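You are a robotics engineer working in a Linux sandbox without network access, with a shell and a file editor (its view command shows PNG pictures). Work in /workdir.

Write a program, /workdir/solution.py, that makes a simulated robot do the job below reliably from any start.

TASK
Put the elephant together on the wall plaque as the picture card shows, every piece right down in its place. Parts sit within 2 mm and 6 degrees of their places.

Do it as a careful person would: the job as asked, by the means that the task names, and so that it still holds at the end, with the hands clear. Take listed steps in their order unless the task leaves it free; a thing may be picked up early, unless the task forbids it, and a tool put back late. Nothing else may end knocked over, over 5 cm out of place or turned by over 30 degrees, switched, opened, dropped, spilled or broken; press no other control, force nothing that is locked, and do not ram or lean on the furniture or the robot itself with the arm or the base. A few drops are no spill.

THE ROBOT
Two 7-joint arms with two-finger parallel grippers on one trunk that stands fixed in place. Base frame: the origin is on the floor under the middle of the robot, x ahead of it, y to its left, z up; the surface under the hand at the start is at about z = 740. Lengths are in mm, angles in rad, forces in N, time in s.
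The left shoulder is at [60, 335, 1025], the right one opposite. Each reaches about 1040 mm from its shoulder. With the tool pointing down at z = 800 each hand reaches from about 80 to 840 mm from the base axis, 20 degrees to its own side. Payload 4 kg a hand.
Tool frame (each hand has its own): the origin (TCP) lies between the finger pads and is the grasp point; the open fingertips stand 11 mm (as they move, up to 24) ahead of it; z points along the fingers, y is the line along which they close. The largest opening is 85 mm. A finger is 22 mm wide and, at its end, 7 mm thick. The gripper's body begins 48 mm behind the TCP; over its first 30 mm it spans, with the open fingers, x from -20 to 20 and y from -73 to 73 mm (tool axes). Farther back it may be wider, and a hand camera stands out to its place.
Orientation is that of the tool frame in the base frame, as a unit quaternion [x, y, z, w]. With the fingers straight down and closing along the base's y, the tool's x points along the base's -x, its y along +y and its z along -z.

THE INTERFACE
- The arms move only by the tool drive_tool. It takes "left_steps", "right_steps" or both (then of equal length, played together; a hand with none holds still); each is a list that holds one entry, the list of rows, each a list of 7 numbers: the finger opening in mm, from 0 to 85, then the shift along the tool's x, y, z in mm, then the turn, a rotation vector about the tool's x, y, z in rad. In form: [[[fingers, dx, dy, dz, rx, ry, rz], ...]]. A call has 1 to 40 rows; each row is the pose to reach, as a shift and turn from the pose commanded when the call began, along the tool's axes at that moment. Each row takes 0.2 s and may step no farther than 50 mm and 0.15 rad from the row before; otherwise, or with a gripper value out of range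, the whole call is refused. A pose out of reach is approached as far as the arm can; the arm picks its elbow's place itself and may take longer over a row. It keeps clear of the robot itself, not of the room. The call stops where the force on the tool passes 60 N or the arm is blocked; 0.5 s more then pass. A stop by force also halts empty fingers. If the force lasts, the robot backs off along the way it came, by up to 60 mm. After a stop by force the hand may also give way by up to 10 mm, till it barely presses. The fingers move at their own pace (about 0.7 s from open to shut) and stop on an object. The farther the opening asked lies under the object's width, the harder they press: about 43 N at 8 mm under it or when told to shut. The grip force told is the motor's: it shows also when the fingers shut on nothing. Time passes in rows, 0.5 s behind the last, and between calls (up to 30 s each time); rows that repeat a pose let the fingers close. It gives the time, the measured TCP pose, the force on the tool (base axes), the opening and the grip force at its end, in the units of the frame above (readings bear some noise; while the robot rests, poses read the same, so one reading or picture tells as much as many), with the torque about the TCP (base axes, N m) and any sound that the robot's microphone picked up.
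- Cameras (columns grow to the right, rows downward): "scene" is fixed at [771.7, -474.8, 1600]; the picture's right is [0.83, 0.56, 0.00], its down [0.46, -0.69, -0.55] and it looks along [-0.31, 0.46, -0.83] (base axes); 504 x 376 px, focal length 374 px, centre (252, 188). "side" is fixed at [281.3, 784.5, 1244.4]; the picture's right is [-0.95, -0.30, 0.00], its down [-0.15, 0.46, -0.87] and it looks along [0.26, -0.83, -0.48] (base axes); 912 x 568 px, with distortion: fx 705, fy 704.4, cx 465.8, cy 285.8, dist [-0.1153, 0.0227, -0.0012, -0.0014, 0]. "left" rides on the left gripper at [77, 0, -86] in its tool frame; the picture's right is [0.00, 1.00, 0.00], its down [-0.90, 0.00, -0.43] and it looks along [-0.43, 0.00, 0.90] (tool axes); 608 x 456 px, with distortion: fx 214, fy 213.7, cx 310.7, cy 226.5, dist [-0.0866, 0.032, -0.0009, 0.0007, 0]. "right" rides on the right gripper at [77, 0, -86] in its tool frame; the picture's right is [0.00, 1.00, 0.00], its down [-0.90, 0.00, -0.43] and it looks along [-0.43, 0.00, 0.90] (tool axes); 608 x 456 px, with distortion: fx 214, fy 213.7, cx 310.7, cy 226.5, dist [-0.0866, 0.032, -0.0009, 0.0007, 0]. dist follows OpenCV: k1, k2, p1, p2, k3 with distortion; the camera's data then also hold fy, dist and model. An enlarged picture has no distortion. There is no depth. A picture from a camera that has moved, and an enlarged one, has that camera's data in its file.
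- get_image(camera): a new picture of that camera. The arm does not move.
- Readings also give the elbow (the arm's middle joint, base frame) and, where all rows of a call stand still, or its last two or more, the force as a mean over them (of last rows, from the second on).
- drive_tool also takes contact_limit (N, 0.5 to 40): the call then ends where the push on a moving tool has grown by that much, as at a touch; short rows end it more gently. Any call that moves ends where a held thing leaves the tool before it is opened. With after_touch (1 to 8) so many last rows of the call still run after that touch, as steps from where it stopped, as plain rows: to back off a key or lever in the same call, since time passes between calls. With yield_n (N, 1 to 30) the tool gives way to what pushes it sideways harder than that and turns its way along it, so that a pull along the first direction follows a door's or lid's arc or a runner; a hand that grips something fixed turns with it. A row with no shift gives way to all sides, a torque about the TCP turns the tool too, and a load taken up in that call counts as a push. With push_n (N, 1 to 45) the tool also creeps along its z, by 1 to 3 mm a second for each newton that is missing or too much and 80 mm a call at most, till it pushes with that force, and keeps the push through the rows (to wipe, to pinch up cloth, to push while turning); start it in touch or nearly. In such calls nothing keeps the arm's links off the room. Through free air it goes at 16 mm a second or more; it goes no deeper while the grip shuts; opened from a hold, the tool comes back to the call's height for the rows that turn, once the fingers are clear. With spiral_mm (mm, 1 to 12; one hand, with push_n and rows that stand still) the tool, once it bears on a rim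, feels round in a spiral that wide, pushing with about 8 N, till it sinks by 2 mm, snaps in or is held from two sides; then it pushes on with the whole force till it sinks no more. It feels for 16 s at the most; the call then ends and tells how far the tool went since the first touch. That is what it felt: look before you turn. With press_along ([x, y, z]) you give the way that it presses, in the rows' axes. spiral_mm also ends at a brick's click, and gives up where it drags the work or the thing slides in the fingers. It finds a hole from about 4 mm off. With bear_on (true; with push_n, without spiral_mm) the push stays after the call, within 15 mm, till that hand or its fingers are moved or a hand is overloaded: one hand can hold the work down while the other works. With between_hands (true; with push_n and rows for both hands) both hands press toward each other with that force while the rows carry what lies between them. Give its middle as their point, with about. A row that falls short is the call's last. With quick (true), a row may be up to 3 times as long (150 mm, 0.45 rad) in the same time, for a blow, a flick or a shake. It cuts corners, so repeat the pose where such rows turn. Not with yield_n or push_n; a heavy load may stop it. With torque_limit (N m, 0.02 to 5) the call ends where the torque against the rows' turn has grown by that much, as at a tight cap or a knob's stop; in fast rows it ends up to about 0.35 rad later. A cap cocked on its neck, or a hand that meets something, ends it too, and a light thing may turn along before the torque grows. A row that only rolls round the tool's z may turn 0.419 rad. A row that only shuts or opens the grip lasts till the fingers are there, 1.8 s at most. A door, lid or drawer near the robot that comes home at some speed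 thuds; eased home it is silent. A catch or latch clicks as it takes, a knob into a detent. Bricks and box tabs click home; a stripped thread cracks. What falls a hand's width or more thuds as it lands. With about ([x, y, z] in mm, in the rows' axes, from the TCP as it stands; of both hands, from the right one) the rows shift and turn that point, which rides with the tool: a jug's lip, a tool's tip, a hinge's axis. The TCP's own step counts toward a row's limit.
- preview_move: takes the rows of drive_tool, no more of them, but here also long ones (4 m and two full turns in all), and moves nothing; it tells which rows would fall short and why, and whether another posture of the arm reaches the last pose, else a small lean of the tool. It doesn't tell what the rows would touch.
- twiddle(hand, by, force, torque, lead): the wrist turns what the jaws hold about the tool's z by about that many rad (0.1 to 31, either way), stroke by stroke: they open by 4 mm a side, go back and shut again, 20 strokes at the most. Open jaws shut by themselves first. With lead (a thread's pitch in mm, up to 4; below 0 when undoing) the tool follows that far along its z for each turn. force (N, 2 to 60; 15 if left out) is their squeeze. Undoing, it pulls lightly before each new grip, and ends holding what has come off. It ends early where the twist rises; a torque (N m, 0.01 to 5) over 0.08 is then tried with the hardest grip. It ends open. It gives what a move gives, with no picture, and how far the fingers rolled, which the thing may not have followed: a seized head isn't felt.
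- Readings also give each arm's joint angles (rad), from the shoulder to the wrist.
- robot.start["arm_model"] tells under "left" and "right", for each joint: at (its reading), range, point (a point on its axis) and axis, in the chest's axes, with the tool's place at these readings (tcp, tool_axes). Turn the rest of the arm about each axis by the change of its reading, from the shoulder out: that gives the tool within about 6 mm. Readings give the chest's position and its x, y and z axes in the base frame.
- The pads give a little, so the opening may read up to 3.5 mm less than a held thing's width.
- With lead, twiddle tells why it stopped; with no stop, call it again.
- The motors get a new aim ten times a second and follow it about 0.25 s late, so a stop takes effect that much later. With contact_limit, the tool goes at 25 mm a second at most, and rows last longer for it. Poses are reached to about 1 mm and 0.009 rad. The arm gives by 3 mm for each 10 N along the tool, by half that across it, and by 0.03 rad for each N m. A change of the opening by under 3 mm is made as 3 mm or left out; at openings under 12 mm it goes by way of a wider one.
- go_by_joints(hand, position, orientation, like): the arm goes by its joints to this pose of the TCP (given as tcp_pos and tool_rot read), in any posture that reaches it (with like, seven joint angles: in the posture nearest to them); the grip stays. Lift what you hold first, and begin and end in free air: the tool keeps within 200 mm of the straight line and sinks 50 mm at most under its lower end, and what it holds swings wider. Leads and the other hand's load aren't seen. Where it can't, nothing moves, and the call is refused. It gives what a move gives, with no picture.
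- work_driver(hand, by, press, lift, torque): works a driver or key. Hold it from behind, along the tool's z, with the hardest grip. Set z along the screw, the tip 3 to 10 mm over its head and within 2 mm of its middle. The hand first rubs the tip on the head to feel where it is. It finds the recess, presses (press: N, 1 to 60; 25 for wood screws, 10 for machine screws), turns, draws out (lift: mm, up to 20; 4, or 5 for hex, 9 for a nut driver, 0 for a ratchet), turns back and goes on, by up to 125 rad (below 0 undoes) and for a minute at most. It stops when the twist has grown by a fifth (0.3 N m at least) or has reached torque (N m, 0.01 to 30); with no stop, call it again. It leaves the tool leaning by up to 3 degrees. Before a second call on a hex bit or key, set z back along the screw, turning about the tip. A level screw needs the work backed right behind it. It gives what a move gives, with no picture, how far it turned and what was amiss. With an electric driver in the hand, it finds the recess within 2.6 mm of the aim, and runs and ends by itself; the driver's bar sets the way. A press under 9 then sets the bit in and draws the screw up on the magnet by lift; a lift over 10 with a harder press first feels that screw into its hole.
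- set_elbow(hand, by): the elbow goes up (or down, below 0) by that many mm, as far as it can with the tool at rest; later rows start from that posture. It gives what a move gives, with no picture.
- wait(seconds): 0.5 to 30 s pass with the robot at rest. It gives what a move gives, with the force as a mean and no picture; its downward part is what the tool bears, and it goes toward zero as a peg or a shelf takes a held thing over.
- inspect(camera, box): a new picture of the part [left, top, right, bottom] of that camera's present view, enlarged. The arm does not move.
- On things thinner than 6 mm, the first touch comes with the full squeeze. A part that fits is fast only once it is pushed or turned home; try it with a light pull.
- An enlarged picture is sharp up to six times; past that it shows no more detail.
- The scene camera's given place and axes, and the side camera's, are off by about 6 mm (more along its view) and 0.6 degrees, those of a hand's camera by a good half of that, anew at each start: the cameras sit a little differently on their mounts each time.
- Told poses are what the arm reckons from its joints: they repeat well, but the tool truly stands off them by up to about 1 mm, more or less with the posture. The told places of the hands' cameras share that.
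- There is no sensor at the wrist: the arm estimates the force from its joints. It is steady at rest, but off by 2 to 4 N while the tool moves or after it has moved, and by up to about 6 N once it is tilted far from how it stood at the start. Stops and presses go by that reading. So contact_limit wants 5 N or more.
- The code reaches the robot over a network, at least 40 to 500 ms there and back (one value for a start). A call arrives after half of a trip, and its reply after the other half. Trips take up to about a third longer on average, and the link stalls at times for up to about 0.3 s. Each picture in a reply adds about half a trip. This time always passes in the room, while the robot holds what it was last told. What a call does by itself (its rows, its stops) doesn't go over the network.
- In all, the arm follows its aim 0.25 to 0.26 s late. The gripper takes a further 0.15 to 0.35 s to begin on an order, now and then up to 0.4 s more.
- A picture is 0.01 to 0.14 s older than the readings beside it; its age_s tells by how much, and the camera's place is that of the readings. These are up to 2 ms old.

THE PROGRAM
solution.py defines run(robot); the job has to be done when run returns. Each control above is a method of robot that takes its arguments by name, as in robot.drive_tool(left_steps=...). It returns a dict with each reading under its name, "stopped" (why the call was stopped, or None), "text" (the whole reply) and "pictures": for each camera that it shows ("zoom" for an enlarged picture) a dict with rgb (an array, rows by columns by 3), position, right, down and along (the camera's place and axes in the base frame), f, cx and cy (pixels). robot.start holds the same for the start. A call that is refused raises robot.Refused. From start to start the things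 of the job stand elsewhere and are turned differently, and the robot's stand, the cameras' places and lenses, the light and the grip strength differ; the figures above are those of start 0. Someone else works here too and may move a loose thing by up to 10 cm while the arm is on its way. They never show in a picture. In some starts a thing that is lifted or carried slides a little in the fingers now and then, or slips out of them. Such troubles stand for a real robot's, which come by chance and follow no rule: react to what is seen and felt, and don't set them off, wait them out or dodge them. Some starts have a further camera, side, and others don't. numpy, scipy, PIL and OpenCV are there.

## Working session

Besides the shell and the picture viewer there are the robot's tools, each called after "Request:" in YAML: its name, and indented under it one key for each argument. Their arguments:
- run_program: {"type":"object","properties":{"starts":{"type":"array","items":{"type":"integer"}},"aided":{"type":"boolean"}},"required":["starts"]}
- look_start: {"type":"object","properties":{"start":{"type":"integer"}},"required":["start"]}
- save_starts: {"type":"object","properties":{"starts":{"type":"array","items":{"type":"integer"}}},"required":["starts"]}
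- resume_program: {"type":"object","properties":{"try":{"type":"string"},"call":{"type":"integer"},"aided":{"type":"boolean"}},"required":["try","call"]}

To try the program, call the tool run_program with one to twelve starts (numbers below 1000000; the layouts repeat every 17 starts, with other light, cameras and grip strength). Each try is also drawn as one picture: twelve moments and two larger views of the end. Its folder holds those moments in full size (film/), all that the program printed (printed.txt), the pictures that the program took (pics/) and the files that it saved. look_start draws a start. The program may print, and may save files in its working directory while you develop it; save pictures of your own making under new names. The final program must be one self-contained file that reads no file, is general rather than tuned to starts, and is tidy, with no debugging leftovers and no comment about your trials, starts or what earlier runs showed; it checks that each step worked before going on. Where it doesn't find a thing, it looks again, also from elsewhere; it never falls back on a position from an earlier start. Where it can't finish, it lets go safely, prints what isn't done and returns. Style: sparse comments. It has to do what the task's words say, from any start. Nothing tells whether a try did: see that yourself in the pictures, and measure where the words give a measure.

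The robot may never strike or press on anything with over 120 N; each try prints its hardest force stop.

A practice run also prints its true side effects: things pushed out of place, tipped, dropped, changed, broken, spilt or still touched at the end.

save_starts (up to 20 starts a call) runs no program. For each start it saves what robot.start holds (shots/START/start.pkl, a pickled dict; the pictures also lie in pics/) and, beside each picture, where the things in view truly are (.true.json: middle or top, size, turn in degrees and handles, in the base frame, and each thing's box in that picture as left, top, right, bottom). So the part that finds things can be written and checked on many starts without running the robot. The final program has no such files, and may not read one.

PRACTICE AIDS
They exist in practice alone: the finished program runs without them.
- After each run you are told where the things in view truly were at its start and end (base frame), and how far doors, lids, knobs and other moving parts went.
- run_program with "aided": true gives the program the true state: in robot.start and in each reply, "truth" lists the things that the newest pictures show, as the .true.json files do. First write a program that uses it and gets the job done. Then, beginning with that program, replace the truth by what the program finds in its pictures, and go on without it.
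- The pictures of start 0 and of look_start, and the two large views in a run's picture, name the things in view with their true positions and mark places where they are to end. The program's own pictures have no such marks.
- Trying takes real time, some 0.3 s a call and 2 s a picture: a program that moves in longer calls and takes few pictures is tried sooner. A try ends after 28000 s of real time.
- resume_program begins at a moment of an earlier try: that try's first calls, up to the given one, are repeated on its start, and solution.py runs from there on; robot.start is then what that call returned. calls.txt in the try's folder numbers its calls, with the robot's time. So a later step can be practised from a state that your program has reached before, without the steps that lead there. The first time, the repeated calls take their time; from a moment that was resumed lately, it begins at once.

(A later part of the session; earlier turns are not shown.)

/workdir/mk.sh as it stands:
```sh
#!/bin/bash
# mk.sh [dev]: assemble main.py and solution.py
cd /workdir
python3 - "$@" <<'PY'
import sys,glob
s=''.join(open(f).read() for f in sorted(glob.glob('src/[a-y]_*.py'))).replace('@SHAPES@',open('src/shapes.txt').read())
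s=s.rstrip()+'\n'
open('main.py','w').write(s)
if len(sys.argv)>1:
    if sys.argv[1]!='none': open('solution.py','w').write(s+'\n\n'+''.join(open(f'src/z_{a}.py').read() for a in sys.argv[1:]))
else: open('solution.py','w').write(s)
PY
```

```bash
cd /workdir && sed -n 380,731p src/e_job.py; cat src/z_dev.py
```

```text
        return None

    def free_spots(self, piece, relief):
        """For each arm some bare places on the board, on its side but near the middle."""
        radius = min(np.abs(piece.outline).max(), 32)
        disc = np.vstack([patch(UP, r) for r in np.arange(3, radius + 16, 5)])
        spots = apply(self.board, grid(np.arange(BOARD_X[0] + 35, BOARD_X[1] - 34, 20),
                                       np.arange(BOARD_Y[0] + 35, BOARD_Y[1] - 34, 20), [BOARD_Z]))
        spots = [spot for spot in spots if relief.clearance(pose(spot), disc) > 0]
        return {arm: sorted(spots, key=lambda spot: math.dist(spot[:2], (520, 150 * arm.side)))[:30:3]
                for arm in self.arms}

    def on_board(self, piece, arm, grip, width, attitude, relief, spots):
        """Poses of the piece, in some attitude but turned any way, in which the arm can leave it."""
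        tool = attitude @ np.linalg.inv(grip)
        bottom = apply(attitude, piece.points)[:, 2].min()
        low = min(bottom, apply(tool, gripper_points(width + 6))[:, 2].min() - 0.5)
        if tool[2, 2] > -0.5 or low < bottom - 3.5:
            return
        centred = pose(-np.r_[piece.centre(attitude)[:2], low]) @ attitude
        for spot, yaw in itertools.product(spots, YAWS):
            T = pose(spot, yaw * UP) @ centred
            if (self.can_let_go(arm, T @ np.linalg.inv(grip), width, relief)
                    and relief.clearance(T, piece.points) > -0.5):
                yield T

    def leads_on(self, route, piece, T, relief):
        """Whether the piece could be taken at T and be brought on by the route."""
        return any(route(pick.arm, np.linalg.inv(pick.grasp.tool), pick.grasp.width,
                         T @ pick.grasp.tool) is not None for pick in self.picks(piece, T, relief))

    def routes(self, piece, relief, to_seat):
        """Where to take a piece, in order of merit, as functions that give a tool pose or None."""
        def seat(*hold):
            return self.to_seat(piece, *hold, relief)

        def board(arm, grip, width, attitude, then):
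            poses = self.on_board(piece, arm, grip, width, attitude, relief, spots[arm])
            tools = (T @ np.linalg.inv(grip) for T in poses
                     if then is None or self.leads_on(then, piece, T, relief))
            return next((tool for tool in itertools.islice(tools, 8)
                         if tool[2, 2] < -0.9 or arm.can_follow([lifted(tool, 40), tool])), None)

        def face_up(arm, grip, width, now, then=seat):
            level = levelled(now @ grip)
            lean = yaw_and_lean(level @ np.linalg.inv(grip))[1]
            rest = np.linalg.norm(lean) - LEAN
            if rest < 0:
                return board(arm, grip, width, level, then)
            if rest < piece.tipping - 0.1:
                # It is leant over so far that it will settle on its back.
                return board(arm, grip, width, pose(turn=-rest * unit(lean)) @ level, None)
            return None

        def on_side(arm, grip, width, now):
            down = unit(grip[2, :3] * (1, 1, 0))
            attitude = pose(turn=np.array([UP, np.cross(UP, down), -down]))
            return board(arm, grip, width, attitude, face_up)

        if to_seat:
            yield seat
        spots = self.free_spots(piece, relief)
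        yield face_up
        if tilt(piece.pose) > 0.8:
            yield on_side
        if not to_seat:
            yield lambda *hold: face_up(*hold, then=None)

    def plan(self, piece, refused):
        relief = self.relief(piece)
        picks = [pick for pick in self.picks(piece, piece.pose, relief)
                 if (pick.arm, id(pick.grasp)) not in refused]
        for route, pick in itertools.product(self.routes(piece, relief, self.ready(piece)), picks):
            tool = piece.pose @ pick.grasp.tool
            target = route(pick.arm, np.linalg.inv(pick.grasp.tool), pick.grasp.width, tool)
            if target is not None:
                return pick, target
        return None, None

    # -------- handling a piece

    def size_up(self, piece, arm, like):
        """Measure the piece from close above, or from two sides if it may have toppled."""
        if tilt(piece.pose) < 0.5:
            radius = np.abs(piece.outline).max() + 18
            top = self.look_at(arm, piece.centre(), radius, 175 * UP, like)
            T, share = self.resting_pose(piece, piece.pose, [top])
            if share > SURE_FIT and tilt(T) < 0.3:
                piece.pose = T
                return top
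        face = piece.pose[:2, 2] if abs(piece.pose[2, 2]) < 0.7 else None
        views = self.look_round(arm, apply(piece.pose, piece.points), face, like)
        if piece not in self.spot_pieces(views, [piece, *self.missing()], upset=True):
            raise Setback("it is not where it was")
        return views[-1]

    def fetch(self, piece):
        """Pick the piece up; gives the arm that holds it."""
        refused, top, looker = set(), None, None
        for _ in range(20):
            pick, target = self.plan(piece, refused)
            if pick is None and looker is None:
                looker = self.nearest_arm(piece.centre())
                top = self.size_up(piece, looker, None)
                continue
            if pick is None:
                break
            arm, tool = pick.arm, piece.pose @ pick.grasp.tool
            if arm is not looker:
                top, looker = self.size_up(piece, arm, tool), arm
                continue
            if not arm.can_follow([lifted(tool, 45), tool, lifted(tool, 45), lifted(target, 40), target]):
                refused.add((arm, id(pick.grasp)))
                continue
            self.travel(arm, tool, pick.opening)
            T, share = self.resting_pose(piece, piece.pose,
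                                         [top, arm.look(apply(piece.pose, piece.points))])
            if share < GOOD_FIT:
                self.tried[id(pick.grasp)] += 1
                raise Setback("it is not where it was")
            piece.pose = T
            for again in self.picks(piece, T, self.relief(piece)):
                if again.grasp is pick.grasp and again.arm is arm:
                    self.tried[id(pick.grasp)] += 1
                    self.take(piece, again)
                    return arm
            refused.add((arm, id(pick.grasp)))
        raise Setback("there is no way to take it")

    def take(self, piece, pick):
        arm, grasp = pick.arm, pick.grasp
        tool = piece.pose @ grasp.tool
        approach = unit(UP - tool[2, 1] * tool[:3, 1])
        arm.opening = pick.opening
        arm.move(pose(22 * approach) @ tool)
        left = arm.lower(tool)
        if left > 4:
            raise Setback("something is in the fingers' way")
        if arm.reply["stopped"]:
            arm.move(lifted(arm.tool, 1.0))
        arm.set_fingers(grasp.width - 9, 5)
        if abs(arm.reading("opening") - grasp.width) > 5.5:
            raise Setback("the fingers did not close on it")
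        arm.held, arm.width = piece, grasp.width
        arm.grip = np.linalg.inv(arm.tool) @ piece.pose
        self.rise(arm)
        self.see_grip(arm, True)

    def see_grip(self, arm, fresh=False):
        """Measure how the held piece sits in the fingers, where it may have slid."""
        piece = arm.held
        sights = [self.sight(arm.look(apply(piece.pose, piece.points)), piece)]
        pads = arm.tool @ pose((fingertip(arm.width) - 4) * UP)
        if fresh:
            T, share = fit(piece, piece.pose, sights, (1, 2, 0.4, 0.015, 0.015, 0.1), 3.5, pads)
        else:
            T, share = fit(piece, piece.pose, sights, (0.3, 0.3, 0.2, 0.003, 0.005, 0.01), 1.5, pads)
        if share < 0.8:
            slides = [pads @ pose(shift) @ np.linalg.inv(pads) @ piece.pose
                      for shift in grid((0, -4, 4), [0], (0, -4, 4))]
            slid, slid_share = max((fit(piece, start, sights, (4, 1, 4, 0.02, 0.06, 0.05), 4.0, pads)
                                    for start in slides), key=lambda result: result[1])
            if slid_share > share + 0.2:
                T, share = slid, slid_share
        if share < GOOD_FIT - 0.1:
            raise Setback("it does not sit in the fingers as it should")
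        piece.pose, arm.grip = T, np.linalg.inv(arm.tool) @ T

    def let_go(self, arm):
        arm.held = None
        arm.set_fingers(arm.width + 6)
        if abs(arm.tool[2, 1]) > 0.5:
            arm.move(arm.tool @ pose(-35 * UP), step=10.0)
        self.rise(arm)

    def anchored(self, view):
        """A view in the plaque's frame, which keeps the arm's errors out of a measurement."""
        if not self.track_plaque(view):
            raise Setback("the plaque is not where it was")
        return view.moved(np.linalg.inv(self.plaque.pose))

    def insert(self, arm):
        """Lower the held piece into its place; False if the hand cannot do that with this grip."""
        piece, close = arm.held, False
        for _ in range(6):
            target = self.to_seat(piece, arm, arm.grip, arm.width, arm.tool, self.relief(piece))
            if target is None:
                break
            if not close:
                self.travel(arm, target)
            elif arm.lower(lifted(target, piece.entry + 4), force=10.0) < 4:
                arm.move(lifted(target, piece.entry + 4))
            else:
                raise Setback("something lies on its place")
            self.anchored(arm.look(patch(piece.centre(self.goal(piece)), 110), 0))
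            self.see_grip(arm)
            was, close = target, True
            target = self.to_seat(piece, arm, arm.grip, arm.width, was, self.relief(piece))
            if target is None or np.linalg.norm(arm.tool[:3, 3] - target[:3, 3]) > piece.entry + 7:
                continue
            arm.lower(lifted(target, piece.entry + 2), lifted(target, -3))
            if arm.tool[2, 3] - target[2, 3] > 0.8:
                arm.press(15)
            if arm.tool[2, 3] - target[2, 3] < 2.0:
                return True
            arm.move(lifted(arm.tool, piece.entry + 4))
        return False

    def seat_in(self, piece, anchored_views):
        """The piece's pose if the views show it right down in its place, or else None."""
        views = [view.moved(self.plaque.pose) for view in anchored_views]
        goal = self.goal(piece)
        T, share = fit(piece, goal, self.sights(piece, goal, views),
                       (0.8, 0.8, 0.6, 1e-4, 1e-4, 0.03), 2.0)
        if share < 0.9:
            free, free_share = self.resting_pose(piece, piece.pose, views)
            if free_share > share + 0.1:
                T, share = free, free_share
        x, y, z, _, _, yaw = twist(np.linalg.inv(goal) @ T)
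        if (share > GOOD_FIT and math.hypot(x, y) < 1.9 and z < 1.5 and tilt(T) < 0.05
                and (piece.round or abs(yaw) < 0.08)):
            return levelled(T, goal[2, 3])
        return None

    def check_seat(self, piece, arm):
        """Look at a placed piece from two sides, and from others while it seems out of place."""
        centre = piece.centre(self.goal(piece))
        views = [self.anchored(arm.look(patch(centre, 85), 0))]
        for offset in ((0, 0, 165), (-70, 60, 165), (-70, -60, 165)):
            views.append(self.anchored(self.look_at(arm, centre, 85, np.array(offset))))
            T = self.seat_in(piece, views[-2:])
            if T is not None:
                piece.pose, piece.seated = T, True
                return
        raise Setback("it is not right down in its place")

    @staticmethod
    def laid_flat(piece):
        """Where a piece comes to rest that leans on the edge of its back."""
        cloud = apply(piece.pose, piece.points)
        edge = pose(cloud[cloud[:, 2].argmin()])
        fall = pose(turn=-tilt(piece.pose) * unit(np.cross(UP, piece.pose[:3, 2])))
        return edge @ fall @ np.linalg.inv(edge) @ piece.pose

    def put_aside(self, arm):
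        piece = arm.held
        for route in self.routes(piece, self.relief(piece), False):
            target = route(arm, arm.grip, arm.width, arm.tool)
            if target is not None:
                self.travel(arm, target)
                arm.lower(lifted(target, -8))
                self.let_go(arm)
                if 0.3 < tilt(piece.pose) < piece.tipping:
                    piece.pose = self.laid_flat(piece)
                return
        raise Setback("there is no place to set it down")

    def handle(self, piece):
        """Move the piece once: into its place, or else to where it can be taken better."""
        arm = self.fetch(piece)
        if self.ready(piece) and self.insert(arm):
            self.let_go(arm)
            self.check_seat(piece, arm)
        else:
            self.put_aside(arm)

    def free_hand(self):
        """Set down whatever the working hand holds, and draw the hand back."""
        arm = self.active
        if arm.held:
            with contextlib.suppress(Setback):
                self.put_aside(arm)
        if arm.held:
            with contextlib.suppress(Setback):
                arm.lower(lifted(arm.tool, -130))
            arm.held = None
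        if arm.opening < 85:
            arm.set_fingers(max(arm.opening, arm.reading("opening") + 8))
        if arm.cramped:
            arm.uncramp()
        self.rise(arm)

    # -------- the whole job

    def place(self, piece):
        moved, in_doubt = piece, piece.pose is None
        for _ in range(ATTEMPTS):
            try:
                if in_doubt:
                    self.free_hand()
                    self.search(None if moved.pose is None else moved.centre())
                    in_doubt = False
                if piece.pose is None:
                    print(f"The {piece.name} cannot be found.")
                    return
                moved = (self.in_the_way(piece) + [piece])[0]
                self.handle(moved)
                if piece.seated:
                    return
            except (Setback, self.robot.Refused) as setback:
                print(f"{moved.name}: {setback}; looking again")
                in_doubt = True
        self.free_hand()

    def review(self):
        """Check that the uppermost pieces still sit; True if the elephant is whole."""
        self.look_for_plaque()
        arm, centre = self.active, self.plaque.pose[:3, 3]
        views = [self.anchored(self.look_at(arm, centre, 130, np.array([-50, y, 230])))
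                 for y in (-70, 70)]
        covered = [piece.base for piece in self.pieces if piece.seated]
        for piece in self.pieces:
            if piece.seated and piece not in covered and self.seat_in(piece, views) is None:
                try:
                    self.check_seat(piece, arm)
                except Setback as setback:
                    print(f"{piece.name}: {setback}")
                    piece.pose, piece.seated = None, False
        return all(piece.seated for piece in self.pieces)

    def assemble(self):
        self.park(self.arms[1])
        self.active = self.arms[0]
        self.find_plaque(self.arms[0])
        self.board = self.plaque.pose
        for arm in self.arms:
            if not self.calibrate(arm):
                self.find_plaque(arm)
                if not self.calibrate(arm):
                    raise Setback("the plaque is not seen well")
        for _ in range(ROUNDS):
            for piece in self.pieces:
                if not piece.seated and (piece.base is None or piece.base.seated):
                    self.place(piece)
            if self.review():
                return

    def withdraw(self):
        if self.active and self.board is not None:
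            self.free_hand()
            self.park(self.active)


def run(robot):
    job = Job(robot)
    for stage in (job.assemble, job.withdraw):
        try:
            stage()
        except (Setback, robot.Refused) as trouble:
            print(f"Stopped early: {trouble}")
    left = [piece.name for piece in job.pieces if not piece.seated]
    print("Not in place: " + ", ".join(left) if left else "The elephant is together.")
# ======== development tail
import pickle, sys, time, traceback, os
np.set_printoptions(suppress=True, precision=2, linewidth=200)
NUM = {}
_LOG = open('log.txt', 'w'); _print = print
def print(*a, **k):
    _print(*a, file=_LOG, flush=True)
    if not str(a[0]).startswith(' '): _print(*a)
DEV = dict(n=0, calls=0, pics=0, truth={}, job=None)
def _fmt(T):
    return f"{np.round(T[:3,3],1)} yaw {math.degrees(math.atan2(T[1,0],T[0,0])):.1f} tilt {math.degrees(tilt(T)):.1f}"
_fit = fit
def fit(thing, start, sights, spread, reach, frame=None):
    T, share = _fit(thing, start, sights, spread, reach, frame)
    DEV['n'] += 1
    who = sys._getframe(1).f_code.co_name
    if who == '<genexpr>': who = sys._getframe(2).f_code.co_name + ('' if thing.name == 'plaque' else '_slid')
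    if who == 'sights': return T, share
    d = twist(np.linalg.inv(start) @ T)
    print(f"   fit{DEV['n']} {who} {thing.name} pics {[NUM.get(id(s.view.rgb)) for s in sights]} share {share:.2f} -> {_fmt(T)} d {d[:3]} {np.degrees(d[3:])}")
    ims = []
    for sight in sights:
        view = sight.view
        im = view.rgb.clip(0,255).astype(np.uint8).copy()
        for m, col in zip(sight[1:3], ((255,0,255),(0,255,255))):
            cv2.drawContours(im, cv2.findContours(m, cv2.RETR_LIST, cv2.CHAIN_APPROX_NONE)[0], -1, col, 1)
        at, normals, found, scale = match_edges(thing, T, sight, 1.0)
        px = view.project(apply(T, at)); e = ((px-found)*normals).sum(1)
        for q, x in zip(px, e):
            col = (255,0,0) if np.isnan(x) else (0,255,0) if abs(x) < 3*math.hypot(.3,.12*scale) else (0,0,255)
            cv2.circle(im, (int(q[0]*8), int(q[1]*8)), 10, col, -1, cv2.LINE_AA, 3)
        cv2.putText(im, f"{DEV['n']} {who} {thing.name} {share:.2f}", (4,16), 0, .55, (255,255,255), 2)
        ims.append(cv2.resize(im, (608,456)))
    cv2.imwrite(f"fit{DEV['n']:03d}.jpg", np.hstack(ims)[...,::-1], [1, 80])
    return T, share
_look = Arm.look
def look(self, region=None, margin=12.0):
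    v = _look(self, region, margin); DEV['pics'] += 1; v.number = NUM[id(v.rgb)] = DEV['pics']
    job = DEV['job']
    state = dict(rgb=cv2.imencode('.png', DEV['shot']['rgb'])[1], focal=v.focal, centre=v.centre, camera=v.camera, tool=v.tool, opening=v.opening, hand=self.hand,
                 pieces={p.name: (p.pose, p.seated) for p in job.pieces}, plaque=job.plaque.pose, board=job.board, grip=self.grip, held=self.held and self.held.name, width=self.width, call=DEV['calls'])
    pickle.dump(state, open(f'view{v.number:03d}.pkl', 'wb'))
    print(f"   pic{v.number} {self.hand} f {v.focal:.0f} eye {v.eye.round()} call {DEV['calls']}")
    return v
Arm.look = look
_drive = Arm.drive
def drive(self, poses, **options):
    try:
        return _drive(self, poses, **options)
    finally:
        m = self.tool[:3,3]-poses[-1][:3,3]; r = self.reply
        who = sys._getframe(1).f_code.co_name + '<' + sys._getframe(2).f_code.co_name
        extra = [l for l in r['text'].split('\n') if not l.startswith(('left_','right_','t:','chest','left joints','right joints','hardest press'))]
        print(f"  c{DEV['calls']} t{r['t']} {self.hand} {who} n{len(poses)} {list(options.values())[:1] or ''} at {self.tool[:3,3].round(1)} miss {m.round(1)} {np.degrees(twist(np.linalg.inv(poses[-1])@self.tool)[3:]).round(1)} w{self.winding(self.tool):.1f} j567 {np.round(self.reading('joint angles')[4:], 1)} o{self.opening:.0f}/{self.reading('opening')} F{self.reading('ft_force')}", *[e[:70] for e in extra])
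Arm.drive = drive
def _wrap(name, show):
    f = getattr(Job, name)
    def g(self, *a, **k):
        t = time.process_time(); r = f(self, *a, **k); print(f" {name}", show(self, r, *a), f"cpu {time.process_time()-t:.1f}"); return r
    setattr(Job, name, g)
_wrap('plan', lambda s, r, p, *a: f"{p.name} none" if r[0] is None else f"{p.name} {r[0].arm.hand} cost {r[0].cost:.1f} gcost {r[0].grasp.cost} w {r[0].grasp.width:.1f} open {r[0].opening:.0f} pitch {180-math.degrees(tilt(r[0].grasp.tool)):.0f} target {r[1][:3,3].round()}")
_wrap('calibrate', lambda s, r, arm: f"{arm.hand} mount {CAMERA_AXES@arm.mount[:3,3]} {np.degrees(twist(arm.mount)[3:])} offset {arm.offset} plaque {_fmt(s.plaque.pose)}")
_wrap('seat_in', lambda s, r, p, *a: f"{p.name} seated {r is not None} rel {twist(np.linalg.inv(s.plaque.pose@p.home)@(p.pose if r is None else r))[:3]} {np.degrees(twist(np.linalg.inv(s.plaque.pose@p.home)@(p.pose if r is None else r))[3:])}")
_wrap('spot_pieces', lambda s, r, v, w, *a: '; '.join(f"{p.name}: {_fmt(p.pose)}" for p in r))
_cand = candidates
def candidates(piece, sights, upset):
    r = _cand(piece, sights, upset); print('   cand', piece.name, upset, [(round(s,2), T[:2,3].round().tolist(), round(math.degrees(tilt(T)))) for s, T in r[:10]]); return r
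_init = Job.__init__
def init(self, robot):
    _init(self, robot); DEV['job'] = self
Job.__init__ = init
class Proxy:
    def __init__(self, robot): self.r = robot
    def __getattr__(self, name):
        f = getattr(self.r, name)
        if name in ('start', 'Refused'): return f
        def g(**k):
            DEV['calls'] += 1; r = f(**k)
            if name == 'inspect': DEV['shot'] = r['pictures']['zoom']
            if name == 'preview_move': print('   preview', r['text'][:200].replace('\n', ' '))
            return r
        return g
_run = run
def run(robot):
    try:
        _run(Proxy(robot))
    except Exception:
        print(traceback.format_exc())
    print('calls', DEV['calls'], 'pics', DEV['pics'], 'cpu', time.process_time())
```

```bash
cd /workdir && ./mk.sh dev && cat summ.py brief.py ed.py && ls runs | tail -15 && df -h . | tail -1
```

```text
import os,sys,re,glob,numpy as np
for d in sys.argv[1:]:
    L=open(d+('/log.txt' if os.path.exists(d+'/log.txt') else '/printed.txt')).read().split('\n'); print('==',d)
    out=[]; dz=''; low=[]
    for l in L:
        m=re.match(r'  c(\d+) t\S+ (\w+) (\w+)<insert .* miss \[(.*?)\]',l)
        if m and m.group(3) in('lower','press'):
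            v=np.array(m.group(4).split(),float); dz+=f" {m.group(3)[0]}{v[2]-(3 if m.group(3)=='lower' else 0):.1f}"; hand=m.group(2)[0]
        m=re.match(r'   fit(\d+) (\w+) (.*?) pics .* share (\S+)',l)
        if m: last=m.group(4); lastn=m.group(1)
        m=re.match(r' seat_in (.*?) seated (\w+) rel \[(.*?)\] \[(.*?)\]',l)
        if m:
            v=np.array(m.group(3).split(),float); r=np.array(m.group(4).split(),float)
            out.append(f"{m.group(1)[:6]}({hand}{dz}|{last}|{np.hypot(*v[:2]):.1f},{r[2]:.1f}){'' if m.group(2)=='True' else ' NO fit'+lastn}"); dz=''
        if l and not l.startswith(' '): out.append(f'\n  [{lastn}] '+l+'\n')
    print(' '.join(out))
import sys,re
# brief.py dir pattern [before] [nth...]: condensed lines ahead of the nth line matching pattern
d,pat=sys.argv[1:3]; n=int(sys.argv[3]) if len(sys.argv)>3 else 14; which=[int(a) for a in sys.argv[4:]] or [0]
out=[]; pend=None
for l in open(d+'/log.txt').read().split('\n'):
    if l.startswith('   fit'): pend=re.sub(r' d \[.*','',l); continue
    if l.startswith('   cand') or (l.startswith(' spot_pieces') and '[' not in l): pend=None if l.startswith(' spot') else pend; continue
    if pend and not l.startswith(' spot'): out.append(pend)
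    pend=None
    if l.startswith('  c') and re.search(r'move<(travel|rise)',l) and 'stopped' not in l: continue
    if l.startswith('   pic'): continue
    if l.startswith(' spot'): l=' spot '+'; '.join(x for x in l[13:].split('; ') if '[' in x)
    l=l.replace('every row is in reach','ok').replace(' hand would fall short:','').replace('(1 is at the shoulder)','')
    if not out or out[-1]!=l: out.append(l)
idx=[i for i,l in enumerate(out) if re.search(pat,l)]
for w in which:
    if w<len(idx): print('\n'.join(l[:175] for l in out[max(0,idx[w]-n):idx[w]+1])); print('-----')
def sub(f,a,b):
    s=open(f).read(); assert s.count(a)==1,(f,a,s.count(a)); open(f,'w').write(s.replace(a,b))
def between(f,a,b,new):
    s=open(f).read(); i=s.index(a); j=s.index(b,i) if b else len(s); open(f,'w').write(s[:i]+new+s[j:])
A,B,C,D,J,Z=('src/'+n+'.py' for n in('a_head','b_models','c_vision','d_arm','e_job','z_dev'))
020_start5
021_start12
022_start12
022_start7
022_start8
023_start17
023_start19
023_start20
023_start21
023_start22
023_start23
023_start24
023_start25
023_start26
023_start27
/dev/vda        252G   11G   71G  14% /
```

Request:
run_program:
  starts: [18,28,29,30,31,32,33,35,39,44]
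  aided: true

```text
start 18: the program ran to its end; ended at 412 s after 269 calls; force stops 0; side effects: none; picture: runs/024_start18/film.png
truly, at the start (base frame, mm): body piece middle [489.0, 318.0, 762.0], turned 108.0 degrees; head piece middle [523.0, -143.0, 762.0], turned 11.0 degrees; trunk piece middle [499.0, -290.0, 756.0], turned -80.0 degrees; front leg piece middle [610.0, 336.0, 756.0], turned -10.0 degrees; hind leg piece middle [658.0, -164.0, 756.0], turned -148.0 degrees; tail piece middle [667.0, 259.0, 756.0], turned -2.0 degrees; ear piece middle [744.0, 300.0, 753.0], turned -171.0 degrees; saddle cloth piece middle [621.0, -284.0, 753.0], turned -34.0 degrees; mirror boss middle [728.0, -195.0, 757.0], turned -54.0 degrees; wall plaque middle [590.0, 40.0, 754.0], turned -90.0 degrees; cream project board middle [640.0, 40.0, 744.0], turned -90.0 degrees
truly, at the end (base frame, mm): body piece middle [607.0, 19.0, 768.0], turned -90.0 degrees; head piece middle [620.0, 89.0, 768.0], turned -90.0 degrees; trunk piece middle [620.0, 130.0, 762.0], turned -90.0 degrees; front leg piece middle [551.0, 51.0, 762.0], turned -90.0 degrees; hind leg piece middle [552.0, -21.0, 762.0], turned -90.0 degrees; tail piece middle [593.0, -46.0, 762.0], turned -90.0 degrees; ear piece middle [616.0, 73.0, 776.0], turned -90.0 degrees; saddle cloth piece middle [610.0, 15.0, 776.0], turned -90.0 degrees; mirror boss middle [605.0, 14.0, 780.0], turned -54.0 degrees
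The elephant is together.
calls 269 pics 96 cpu 24.560983936

start 28: the program ran to its end; ended at 511 s after 297 calls; force stops 0; side effects: none; picture: runs/024_start28/film.png
truly, at the start (base frame, mm): body piece middle [501.0, 285.0, 762.0], turned -156.0 degrees; head piece middle [503.0, -160.0, 762.0], turned 104.0 degrees; trunk piece middle [486.0, -246.0, 756.0], turned 104.0 degrees; front leg piece middle [604.0, 379.0, 756.0], turned -52.0 degrees; hind leg piece middle [615.0, -146.0, 756.0], turned 50.0 degrees; tail piece middle [693.0, 203.0, 756.0], turned -105.0 degrees; ear piece middle [743.0, 269.0, 753.0], turned -156.0 degrees; saddle cloth piece middle [634.0, -235.0, 753.0], turned -55.0 degrees; mirror boss middle [711.0, -228.0, 757.0], turned -109.0 degrees; wall plaque middle [590.0, 40.0, 754.0], turned -90.0 degrees; cream project board middle [640.0, 40.0, 744.0], turned -90.0 degrees
truly, at the end (base frame, mm): body piece middle [607.0, 19.0, 768.0], turned -90.0 degrees; head piece middle [620.0, 89.0, 768.0], turned -90.0 degrees; trunk piece middle [620.0, 130.0, 762.0], turned -90.0 degrees; front leg piece middle [552.0, 51.0, 762.0], turned -90.0 degrees; hind leg piece middle [552.0, -21.0, 762.0], turned -90.0 degrees; tail piece middle [593.0, -47.0, 762.0], turned -90.0 degrees; ear piece middle [616.0, 73.0, 776.0], turned -91.0 degrees; saddle cloth piece middle [610.0, 15.0, 776.0], turned -90.0 degrees; mirror boss middle [605.0, 15.0, 780.0], turned -108.0 degrees
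front leg: it slipped out of the fingers; looking again
The elephant is together.
calls 297 pics 105 cpu 29.249451735

start 29: the program ran to its end; ended at 457 s after 291 calls; force stops 0; side effects: none; picture: runs/024_start29/film.png
truly, at the start (base frame, mm): body piece middle [553.0, 244.0, 762.0], turned 167.0 degrees; head piece middle [542.0, -190.0, 762.0], turned -38.0 degrees; trunk piece middle [604.0, -292.0, 756.0], turned -65.0 degrees; front leg piece middle [653.0, 324.0, 756.0], turned 164.0 degrees; hind leg piece middle [660.0, -212.0, 756.0], turned -124.0 degrees; tail piece middle [676.0, 173.0, 756.0], turned -125.0 degrees; ear piece middle [774.0, 216.0, 753.0], turned 170.0 degrees; saddle cloth piece middle [728.0, -335.0, 753.0], turned -3.0 degrees; mirror boss middle [757.0, -273.0, 757.0], turned -102.0 degrees; wall plaque middle [640.0, -10.0, 754.0], turned -90.0 degrees
truly, at the end (base frame, mm): body piece middle [656.0, -31.0, 768.0], turned -90.0 degrees; head piece middle [669.0, 40.0, 768.0], turned -90.0 degrees; trunk piece middle [669.0, 80.0, 762.0], turned -90.0 degrees; front leg piece middle [601.0, 1.0, 762.0], turned -90.0 degrees; hind leg piece middle [602.0, -71.0, 762.0], turned -90.0 degrees; tail piece middle [642.0, -97.0, 762.0], turned -90.0 degrees; ear piece middle [666.0, 24.0, 776.0], turned -90.0 degrees; saddle cloth piece middle [659.0, -35.0, 776.0], turned -90.0 degrees; mirror boss middle [654.0, -34.0, 780.0], turned -102.0 degrees
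hind leg: it is not where it was; looking again
The elephant is together.
calls 291 pics 104 cpu 27.372120366

start 30: the program ran to its end; ended at 516 s after 300 calls; force stops 0; side effects: none; picture: runs/024_start30/film.png
truly, at the start (base frame, mm): body piece middle [498.0, 247.0, 762.0], turned 92.0 degrees; head piece middle [500.0, -136.0, 762.0], turned -39.0 degrees; trunk piece middle [520.0, -285.0, 756.0], turned -143.0 degrees; front leg piece middle [610.0, 336.0, 756.0], turned -10.0 degrees; hind leg piece middle [615.0, -146.0, 756.0], turned 50.0 degrees; tail piece middle [633.0, 261.0, 756.0], turned -84.0 degrees; ear piece middle [739.0, 289.0, 753.0], turned 81.0 degrees; saddle cloth piece middle [611.0, -244.0, 753.0], turned 120.0 degrees; mirror boss middle [663.0, -326.0, 750.0], turned -175.0 degrees; wall plaque middle [590.0, 40.0, 754.0], turned -90.0 degrees; cream project board middle [640.0, 40.0, 744.0], turned -90.0 degrees
truly, at the end (base frame, mm): body piece middle [606.0, 19.0, 768.0], turned -90.0 degrees; head piece middle [620.0, 90.0, 768.0], turned -90.0 degrees; trunk piece middle [620.0, 131.0, 762.0], turned -90.0 degrees; front leg piece middle [551.0, 51.0, 762.0], turned -89.0 degrees; hind leg piece middle [552.0, -20.0, 762.0], turned -90.0 degrees; tail piece middle [593.0, -46.0, 762.0], turned -90.0 degrees; ear piece middle [616.0, 74.0, 776.0], turned -90.0 degrees; saddle cloth piece middle [609.0, 15.0, 776.0], turned -90.0 degrees; mirror boss middle [603.0, 15.0, 780.0], turned 144.0 degrees
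mirror boss: it does not sit in the fingers as it should; looking again
The elephant is together.
calls 300 pics 102 cpu 29.252622165

start 31: the program ran to its end; ended at 452 s after 287 calls; force stops 0; side effects: none; picture: runs/024_start31/film.png
truly, at the start (base frame, mm): body piece middle [536.0, 257.0, 762.0], turned -70.0 degrees; head piece middle [530.0, -150.0, 762.0], turned -140.0 degrees; trunk piece middle [470.0, -283.0, 756.0], turned 82.0 degrees; front leg piece middle [610.0, 336.0, 756.0], turned -10.0 degrees; hind leg piece middle [615.0, -146.0, 756.0], turned 50.0 degrees; tail piece middle [712.0, 165.0, 756.0], turned -5.0 degrees; ear piece middle [750.0, 272.0, 753.0], turned 152.0 degrees; saddle cloth piece middle [663.0, -252.0, 753.0], turned 49.0 degrees; mirror boss middle [781.0, -180.0, 757.0], turned -127.0 degrees; wall plaque middle [590.0, 40.0, 754.0], turned -90.0 degrees; cream project board middle [640.0, 40.0, 744.0], turned -90.0 degrees
truly, at the end (base frame, mm): body piece middle [606.0, 19.0, 768.0], turned -90.0 degrees; head piece middle [619.0, 89.0, 768.0], turned -90.0 degrees; trunk piece middle [620.0, 130.0, 762.0], turned -90.0 degrees; front leg piece middle [551.0, 52.0, 762.0], turned -90.0 degrees; hind leg piece middle [551.0, -21.0, 762.0], turned -90.0 degrees; tail piece middle [592.0, -47.0, 762.0], turned -90.0 degrees; ear piece middle [615.0, 73.0, 776.0], turned -90.0 degrees; saddle cloth piece middle [609.0, 15.0, 776.0], turned -90.0 degrees; mirror boss middle [603.0, 15.0, 780.0], turned -126.0 degrees
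tail: it is not where it was; looking again
The elephant is together.
calls 287 pics 102 cpu 33.947447327

start 32: the program ran to its end; ended at 472 s after 292 calls; force stops 0; side effects: none; picture: runs/024_start32/film.png
truly, at the start (base frame, mm): body piece middle [586.0, 257.0, 762.0], turned -70.0 degrees; head piece middle [536.0, -172.0, 762.0], turned -139.0 degrees; trunk piece middle [568.0, -296.0, 756.0], turned -80.0 degrees; front leg piece middle [661.0, 372.0, 756.0], turned -159.0 degrees; hind leg piece middle [632.0, -138.0, 756.0], turned -17.0 degrees; tail piece middle [737.0, 210.0, 756.0], turned -7.0 degrees; ear piece middle [797.0, 319.0, 753.0], turned 125.0 degrees; saddle cloth piece middle [684.0, -236.0, 753.0], turned -55.0 degrees; mirror boss middle [793.0, -270.0, 757.0], turned 176.0 degrees; wall plaque middle [640.0, 40.0, 754.0], turned -90.0 degrees; cream project board middle [690.0, 40.0, 744.0], turned -90.0 degrees
truly, at the end (base frame, mm): body piece middle [657.0, 19.0, 768.0], turned -90.0 degrees; head piece middle [669.0, 89.0, 768.0], turned -90.0 degrees; trunk piece middle [670.0, 130.0, 762.0], turned -90.0 degrees; front leg piece middle [602.0, 52.0, 762.0], turned -90.0 degrees; hind leg piece middle [602.0, -21.0, 762.0], turned -90.0 degrees; tail piece middle [642.0, -46.0, 762.0], turned -90.0 degrees; ear piece middle [665.0, 73.0, 776.0], turned -90.0 degrees; saddle cloth piece middle [660.0, 14.0, 776.0], turned -90.0 degrees; mirror boss middle [654.0, 14.0, 780.0], turned 176.0 degrees
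mirror boss: it slipped out of the fingers; looking again
The elephant is together.
calls 292 pics 103 cpu 36.679680957

start 33: the program ran to its end; ended at 706 s after 355 calls; force stops 0; side effects: none; picture: runs/024_start33/film.png
truly, at the start (base frame, mm): body piece middle [522.0, 314.0, 762.0], turned 16.0 degrees; head piece middle [530.0, -150.0, 762.0], turned -140.0 degrees; trunk piece middle [493.0, -305.0, 756.0], turned -155.0 degrees; front leg piece middle [610.0, 336.0, 756.0], turned -10.0 degrees; hind leg piece middle [615.0, -146.0, 756.0], turned 50.0 degrees; tail piece middle [626.0, 223.0, 756.0], turned -125.0 degrees; ear piece middle [724.0, 263.0, 753.0], turned 71.0 degrees; saddle cloth piece middle [634.0, -235.0, 753.0], turned -55.0 degrees; mirror boss middle [741.0, -196.0, 757.0], turned 50.0 degrees; wall plaque middle [590.0, 40.0, 754.0], turned -90.0 degrees; cream project board middle [640.0, 40.0, 744.0], turned -90.0 degrees
truly, at the end (base frame, mm): body piece middle [607.0, 20.0, 768.0], turned -90.0 degrees; head piece middle [620.0, 90.0, 768.0], turned -90.0 degrees; trunk piece middle [620.0, 130.0, 762.0], turned -90.0 degrees; front leg piece middle [551.0, 51.0, 762.0], turned -90.0 degrees; hind leg piece middle [553.0, -21.0, 762.0], turned -90.0 degrees; tail piece middle [594.0, -46.0, 762.0], turned -90.0 degrees; ear piece middle [617.0, 74.0, 776.0], turned -90.0 degrees; saddle cloth piece middle [610.0, 16.0, 776.0], turned -90.0 degrees; mirror boss middle [605.0, 17.0, 780.0], turned 51.0 degrees
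tail: it slipped out of the fingers; looking again
The elephant is together.
calls 355 pics 120 cpu 83.515833917

start 35: the program ran to its end; ended at 410 s after 270 calls; force stops 0; side effects: none; picture: runs/024_start35/film.png
truly, at the start (base frame, mm): body piece middle [489.0, 318.0, 762.0], turned 108.0 degrees; head piece middle [523.0, -143.0, 762.0], turned 11.0 degrees; trunk piece middle [499.0, -290.0, 756.0], turned -80.0 degrees; front leg piece middle [610.0, 336.0, 756.0], turned -10.0 degrees; hind leg piece middle [658.0, -164.0, 756.0], turned -148.0 degrees; tail piece middle [667.0, 259.0, 756.0], turned -2.0 degrees; ear piece middle [744.0, 300.0, 753.0], turned -171.0 degrees; saddle cloth piece middle [621.0, -284.0, 753.0], turned -34.0 degrees; mirror boss middle [728.0, -195.0, 757.0], turned -54.0 degrees; wall plaque middle [590.0, 40.0, 754.0], turned -90.0 degrees; cream project board middle [640.0, 40.0, 744.0], turned -90.0 degrees
truly, at the end (base frame, mm): body piece middle [607.0, 19.0, 768.0], turned -90.0 degrees; head piece middle [619.0, 90.0, 768.0], turned -90.0 degrees; trunk piece middle [619.0, 131.0, 762.0], turned -90.0 degrees; front leg piece middle [551.0, 52.0, 762.0], turned -90.0 degrees; hind leg piece middle [552.0, -20.0, 762.0], turned -90.0 degrees; tail piece middle [593.0, -46.0, 762.0], turned -90.0 degrees; ear piece middle [615.0, 74.0, 776.0], turned -90.0 degrees; saddle cloth piece middle [610.0, 16.0, 776.0], turned -91.0 degrees; mirror boss middle [604.0, 16.0, 780.0], turned -54.0 degrees
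The elephant is together.
calls 270 pics 96 cpu 24.409880552

start 39: the program ran to its end; ended at 420 s after 276 calls; force stops 0; side effects: none; picture: runs/024_start39/film.png
truly, at the start (base frame, mm): body piece middle [518.0, 316.0, 762.0], turned 130.0 degrees; head piece middle [500.0, -135.0, 762.0], turned -69.0 degrees; trunk piece middle [496.0, -277.0, 756.0], turned 98.0 degrees; front leg piece middle [610.0, 336.0, 756.0], turned -10.0 degrees; hind leg piece middle [615.0, -146.0, 756.0], turned 50.0 degrees; tail piece middle [654.0, 216.0, 756.0], turned 92.0 degrees; ear piece middle [741.0, 291.0, 753.0], turned -80.0 degrees; saddle cloth piece middle [668.0, -235.0, 753.0], turned -59.0 degrees; mirror boss middle [764.0, -209.0, 757.0], turned 157.0 degrees; wall plaque middle [590.0, 40.0, 754.0], turned -90.0 degrees; cream project board middle [640.0, 40.0, 744.0], turned -90.0 degrees
truly, at the end (base frame, mm): body piece middle [606.0, 19.0, 768.0], turned -90.0 degrees; head piece middle [619.0, 90.0, 768.0], turned -90.0 degrees; trunk piece middle [620.0, 130.0, 762.0], turned -90.0 degrees; front leg piece middle [552.0, 51.0, 762.0], turned -90.0 degrees; hind leg piece middle [552.0, -21.0, 762.0], turned -90.0 degrees; tail piece middle [593.0, -46.0, 762.0], turned -90.0 degrees; ear piece middle [615.0, 74.0, 776.0], turned -90.0 degrees; saddle cloth piece middle [609.0, 15.0, 776.0], turned -90.0 degrees; mirror boss middle [604.0, 14.0, 780.0], turned 157.0 degrees
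The elephant is together.
calls 276 pics 98 cpu 23.515930786

start 44: the program ran to its end; ended at 512 s after 279 calls; force stops 0; side effects: none; picture: runs/024_start44/film.png
truly, at the start (base frame, mm): body piece middle [463.0, 235.0, 760.0], turned -47.0 degrees; head piece middle [485.0, -144.0, 762.0], turned -44.0 degrees; trunk piece middle [490.0, -308.0, 754.0], turned 144.0 degrees; front leg piece middle [610.0, 336.0, 756.0], turned -10.0 degrees; hind leg piece middle [658.0, -177.0, 756.0], turned 127.0 degrees; tail piece middle [626.0, 223.0, 756.0], turned -125.0 degrees; ear piece middle [702.0, 271.0, 753.0], turned -119.0 degrees; saddle cloth piece middle [669.0, -253.0, 753.0], turned 5.0 degrees; mirror boss middle [773.0, -232.0, 757.0], turned -125.0 degrees; wall plaque middle [590.0, 40.0, 754.0], turned -90.0 degrees; cream project board middle [640.0, 40.0, 744.0], turned -90.0 degrees; picture card middle [921.0, 49.0, 873.0], turned -90.0 degrees
truly, at the end (base frame, mm): body piece middle [607.0, 19.0, 768.0], turned -90.0 degrees; head piece middle [619.0, 90.0, 768.0], turned -90.0 degrees; trunk piece middle [620.0, 130.0, 762.0], turned -90.0 degrees; front leg piece middle [551.0, 52.0, 762.0], turned -90.0 degrees; hind leg piece middle [552.0, -21.0, 762.0], turned -90.0 degrees; tail piece middle [593.0, -46.0, 762.0], turned -90.0 degrees; ear piece middle [614.0, 74.0, 776.0], turned -90.0 degrees; saddle cloth piece middle [610.0, 15.0, 776.0], turned -90.0 degrees; mirror boss middle [604.0, 16.0, 780.0], turned -125.0 degrees
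saddle cloth: it is not where it was; looking again
The elephant is together.
calls 279 pics 100 cpu 28.58783223
```

```bash
cd /workdir && python3 summ.py runs/024_*
```

```text
== runs/024_start18
tail(l l-3.4 l0.5|0.97|0.5,0.5) trunk(r l-2.5 l0.5|0.92|0.5,0.1) head(r l-2.6 l0.4|0.98|0.2,-0.2) body(l l-3.1 l0.4|1.00|0.5,0.0) front (l l-3.7 l0.3|0.99|0.2,-0.1) hind l(r l-3.1 l0.4|0.93|0.4,-0.1) ear(l l-3.4 l0.1|0.89|0.4,-0.5) saddle(r l-3.0 l-0.2|0.97|1.0,-0.4) mirror(r l-3.2 l-0.2|1.00|1.5,-0.4) tail(r|0.99|0.3,-0.1) trunk(r|0.94|0.3,-0.0) front (r|0.97|0.3,-0.2) hind l(r|0.98|0.4,-0.2) ear(r|0.59|0.3,-0.6) mirror(r|1.00|1.5,-0.4) 
  [325] The elephant is together.
 
  [325] calls 269 pics 96 cpu 24.560983936

== runs/024_start28
tail(l l-3.1 l4.6 p-5.5|0.83|0.6,0.0) NO fit132 tail(l|0.97|0.6,-0.0) trunk(r l-3.4 l0.4|0.91|0.4,-0.0) head(r l-2.9 l0.1|0.92|0.2,-0.3) body(l l-3.9 l0.7|0.99|0.5,-0.2) 
  [212] front leg: it slipped out of the fingers; looking again
 front (l l-2.9 l0.2|0.91|0.2,-0.2) hind l(r l-3.2 l0.0|0.95|0.4,0.2) ear(l l-2.5 l0.0|0.85|0.6,-0.7) saddle(r l-3.0 l-0.1|0.99|1.1,-0.1) mirror(r l-3.7 l-0.5|1.00|1.5,-0.1) tail(r|0.97|0.4,-0.7) trunk(r|0.94|0.3,-0.1) front (r|0.98|0.2,-0.3) hind l(r|0.97|0.3,0.2) ear(r|0.58|0.6,-0.7) NO fit409 ear(r|0.93|0.4,-0.7) mirror(r|0.92|1.4,-0.1) 
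  [419] The elephant is together.
 
  [419] calls 297 pics 105 cpu 29.249451735

== runs/024_start29
tail(l l-2.5 l0.5|0.90|0.4,-0.1) trunk(r l-4.0 l0.2|0.95|0.6,0.5) head(r l-3.3 l0.6|0.91|0.6,0.3) body(l l-2.4 l0.2|0.98|0.4,-0.3) front (l l-4.3 l0.3|0.97|0.3,0.1) 
  [225] hind leg: it is not where it was; looking again
 hind l(r l-3.7 l0.5|0.99|0.2,0.2) ear(l l-1.9 l0.3|0.93|0.9,-0.1) saddle(r l-3.1 l-0.2|1.00|0.6,-0.4) mirror(r l-2.7 l-0.6|1.00|1.0,-0.4) tail(r|0.96|0.6,-0.3) trunk(r|0.94|0.7,0.1) front (r|0.99|0.1,0.1) hind l(r|0.92|0.2,-0.0) ear(r|0.58|0.9,-0.1) NO fit388 ear(r|0.85|0.8,-0.1) mirror(r|1.00|0.8,-0.4) 
  [403] The elephant is together.
 
  [403] calls 291 pics 104 cpu 27.372120366

== runs/024_start30
tail(l l-3.5 l0.6|0.84|0.5,-0.1) NO fit122 tail(l|0.97|0.2,-0.0) trunk(r l-3.6 l0.5|0.92|0.6,-0.2) head(r l-2.8 l0.3|0.97|0.5,-0.2) body(l l-3.5 l0.5|0.99|0.5,-0.0) front (l l-3.9 l1.2 p-0.2|1.00|0.7,0.6) hind l(r l-2.6 l0.0|0.99|0.3,0.2) ear(l l-3.5 l0.5|0.85|0.6,-0.0) saddle(r l-3.1 l0.0|0.96|0.3,-0.2) 
  [356] mirror boss: it does not sit in the fingers as it should; looking again
 mirror(r l-3.2 l-0.1|0.97|0.2,-0.2) tail(r|0.97|0.4,-0.3) trunk(r|0.94|0.6,-0.0) front (r|0.96|1.0,0.6) hind l(r|0.82|0.2,0.2) ear(r|0.60|0.9,-0.7) mirror(r|0.88|0.3,-0.2) 
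  [458] The elephant is together.
 
  [458] calls 300 pics 102 cpu 29.252622165

== runs/024_start31

  [108] tail: it is not where it was; looking again
 tail(l l-3.9 l0.7|0.99|0.6,-0.1) trunk(r l-2.7 l0.6|0.92|0.3,0.1) head(r l-2.8 l0.5|0.95|0.4,0.3) body(l l-2.8 l0.4|0.99|0.4,-0.2) front (l l-2.8 l0.3|0.85|0.6,0.4) hind l(r l-3.6 l0.3|0.90|0.6,-0.3) ear(l l-3.1 l-0.1|0.89|0.3,0.3) saddle(r l-3.5 l-0.9|0.89|0.3,0.0) mirror(r l-3.4 l-0.2|0.98|0.2,0.0) tail(r|0.96|0.7,-0.0) trunk(r|0.92|0.2,-0.0) front (r|0.99|0.6,0.2) hind l(r|0.98|0.6,-0.2) ear(r|0.65|0.4,0.2) mirror(r|0.97|0.4,0.0) 
  [471] The elephant is together.
 
  [471] calls 287 pics 102 cpu 33.947447327

== runs/024_start32
tail(l l-3.4 l0.4|0.94|0.3,0.1) trunk(r l-2.7 l-0.2|0.95|0.6,0.1) head(l l-3.6 l0.3|0.89|0.2,-0.2) body(l l-3.8 l4.1 p-4.5|0.97|0.5,-0.1) front (l l-3.8 l0.6|0.99|0.3,0.1) hind l(r l-3.1 l-0.2|0.95|0.4,-0.5) ear(l l-3.3 l0.2|0.97|0.6,0.2) saddle(r l-3.1 l0.1|0.98|0.8,0.1) 
  [352] mirror boss: it slipped out of the fingers; looking again
 mirror(r l-3.1 l0.0|1.00|0.7,0.1) tail(r|0.98|0.7,-0.1) trunk(r|0.91|0.7,-0.2) front (r|0.91|0.5,0.1) hind l(r|0.76|0.3,-0.5) ear(r|0.76|0.6,-0.3) mirror(r|1.00|0.8,0.1) 
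  [459] The elephant is together.
 
  [459] calls 292 pics 103 cpu 36.679680957

== runs/024_start33

  [274] tail: it slipped out of the fingers; looking again
 tail(l l-2.9 l0.8 p-0.1|0.97|0.6,0.4) trunk(r l-3.9 l0.0|0.87|0.2,0.2) head(r l-3.5 l0.5|0.91|0.4,-0.2) body(l l-3.6 l0.4|0.97|0.2,-0.3) front (l l-3.8 l1.1 p-0.2|0.98|0.7,0.2) hind l(r l-3.4 l0.2|0.92|0.1,-0.2) ear(l l-3.5 l0.1|0.88|0.7,-0.2) saddle(r l-2.9 l8.3 p-10.4|0.85|1.2,-0.8) mirror(r l-3.7 l0.9 p-2.0|0.90|1.9,-0.8) tail(r|0.97|0.4,0.3) trunk(r|0.92|0.1,0.1) front (r|0.95|0.7,0.2) hind l(r|0.99|0.1,-0.5) ear(r|0.63|0.7,-0.9) mirror(r|0.74|1.1,-0.8) 
  [903] The elephant is together.
 
  [903] calls 355 pics 120 cpu 83.515833917

== runs/024_start35
tail(l l-3.2 l0.4|0.90|0.5,0.3) trunk(r l-2.3 l0.4|0.90|0.6,-0.0) head(r l-2.6 l0.1|0.96|0.5,-0.0) body(l l-3.4 l0.3|0.99|0.4,-0.0) front (l l-3.7 l0.1|0.97|0.6,0.4) hind l(r l-3.2 l4.2 p-4.2|0.95|0.5,0.0) ear(l l-2.9 l0.2|0.97|0.1,-0.2) saddle(r l-3.4 l0.0|0.94|1.1,-0.1) mirror(r l-2.7 l0.0|1.00|1.3,-0.1) tail(r|0.99|0.5,0.0) trunk(r|0.91|0.7,-0.3) front (r|0.97|0.6,0.5) hind l(r|0.95|0.5,0.0) ear(r|0.60|0.3,-0.7) mirror(r|0.95|1.2,-0.1) 
  [322] The elephant is together.
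 
  [322] calls 270 pics 96 cpu 24.409880552

== runs/024_start39
tail(l l-3.4 l4.0 p-3.7|1.00|0.5,0.3) trunk(r l-3.2 l0.5|0.93|0.4,0.0) head(r l-2.9 l0.4|0.94|0.2,0.0) body(l l-3.0 l0.5|1.00|0.5,-0.1) front (l l-3.8 l0.4|0.98|0.2,-0.4) hind l(r l-3.5 l0.5|0.94|0.3,0.3) ear(l l-2.8 l0.3|0.91|0.5,-0.0) saddle(r l-3.1 l0.0|0.99|0.5,0.2) mirror(r l-2.4 l0.2|1.00|0.9,0.2) tail(r|0.98|0.3,-0.0) trunk(r|0.93|0.4,-0.1) front (r|0.99|0.2,-0.3) hind l(r|0.88|0.2,0.3) ear(r|0.61|0.5,-0.0) NO fit315 ear(r|0.92|0.7,-0.2) mirror(r|1.00|0.8,0.2) 
  [325] The elephant is together.
 
  [325] calls 276 pics 98 cpu 23.515930786

== runs/024_start44
tail(l l-2.7 l0.5|0.83|0.2,0.2) trunk(r l-3.4 l0.3|0.95|0.4,0.2) head(r l-4.1 l0.5|0.97|0.4,-0.0) body(l l-2.9 l0.1|0.97|0.5,-0.0) front (l l-3.0 l0.2|1.00|0.5,-0.1) hind l(r l-3.2 l0.3|0.94|0.3,-0.1) ear(l l-3.3 l0.2|0.92|0.7,0.1) 
  [273] saddle cloth: it is not where it was; looking again
 saddle(r l-2.5 l0.2|0.97|0.7,-0.0) mirror(r l-3.1 l0.0|1.00|1.3,-0.0) tail(r|0.99|0.2,0.2) trunk(r|0.92|0.4,0.1) front (r|0.99|0.6,-0.1) hind l(r|0.93|0.4,-0.2) ear(r|0.70|0.7,0.1) mirror(r|1.00|1.2,-0.0) 
  [414] The elephant is together.
 
  [414] calls 279 pics 100 cpu 28.58783223
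```

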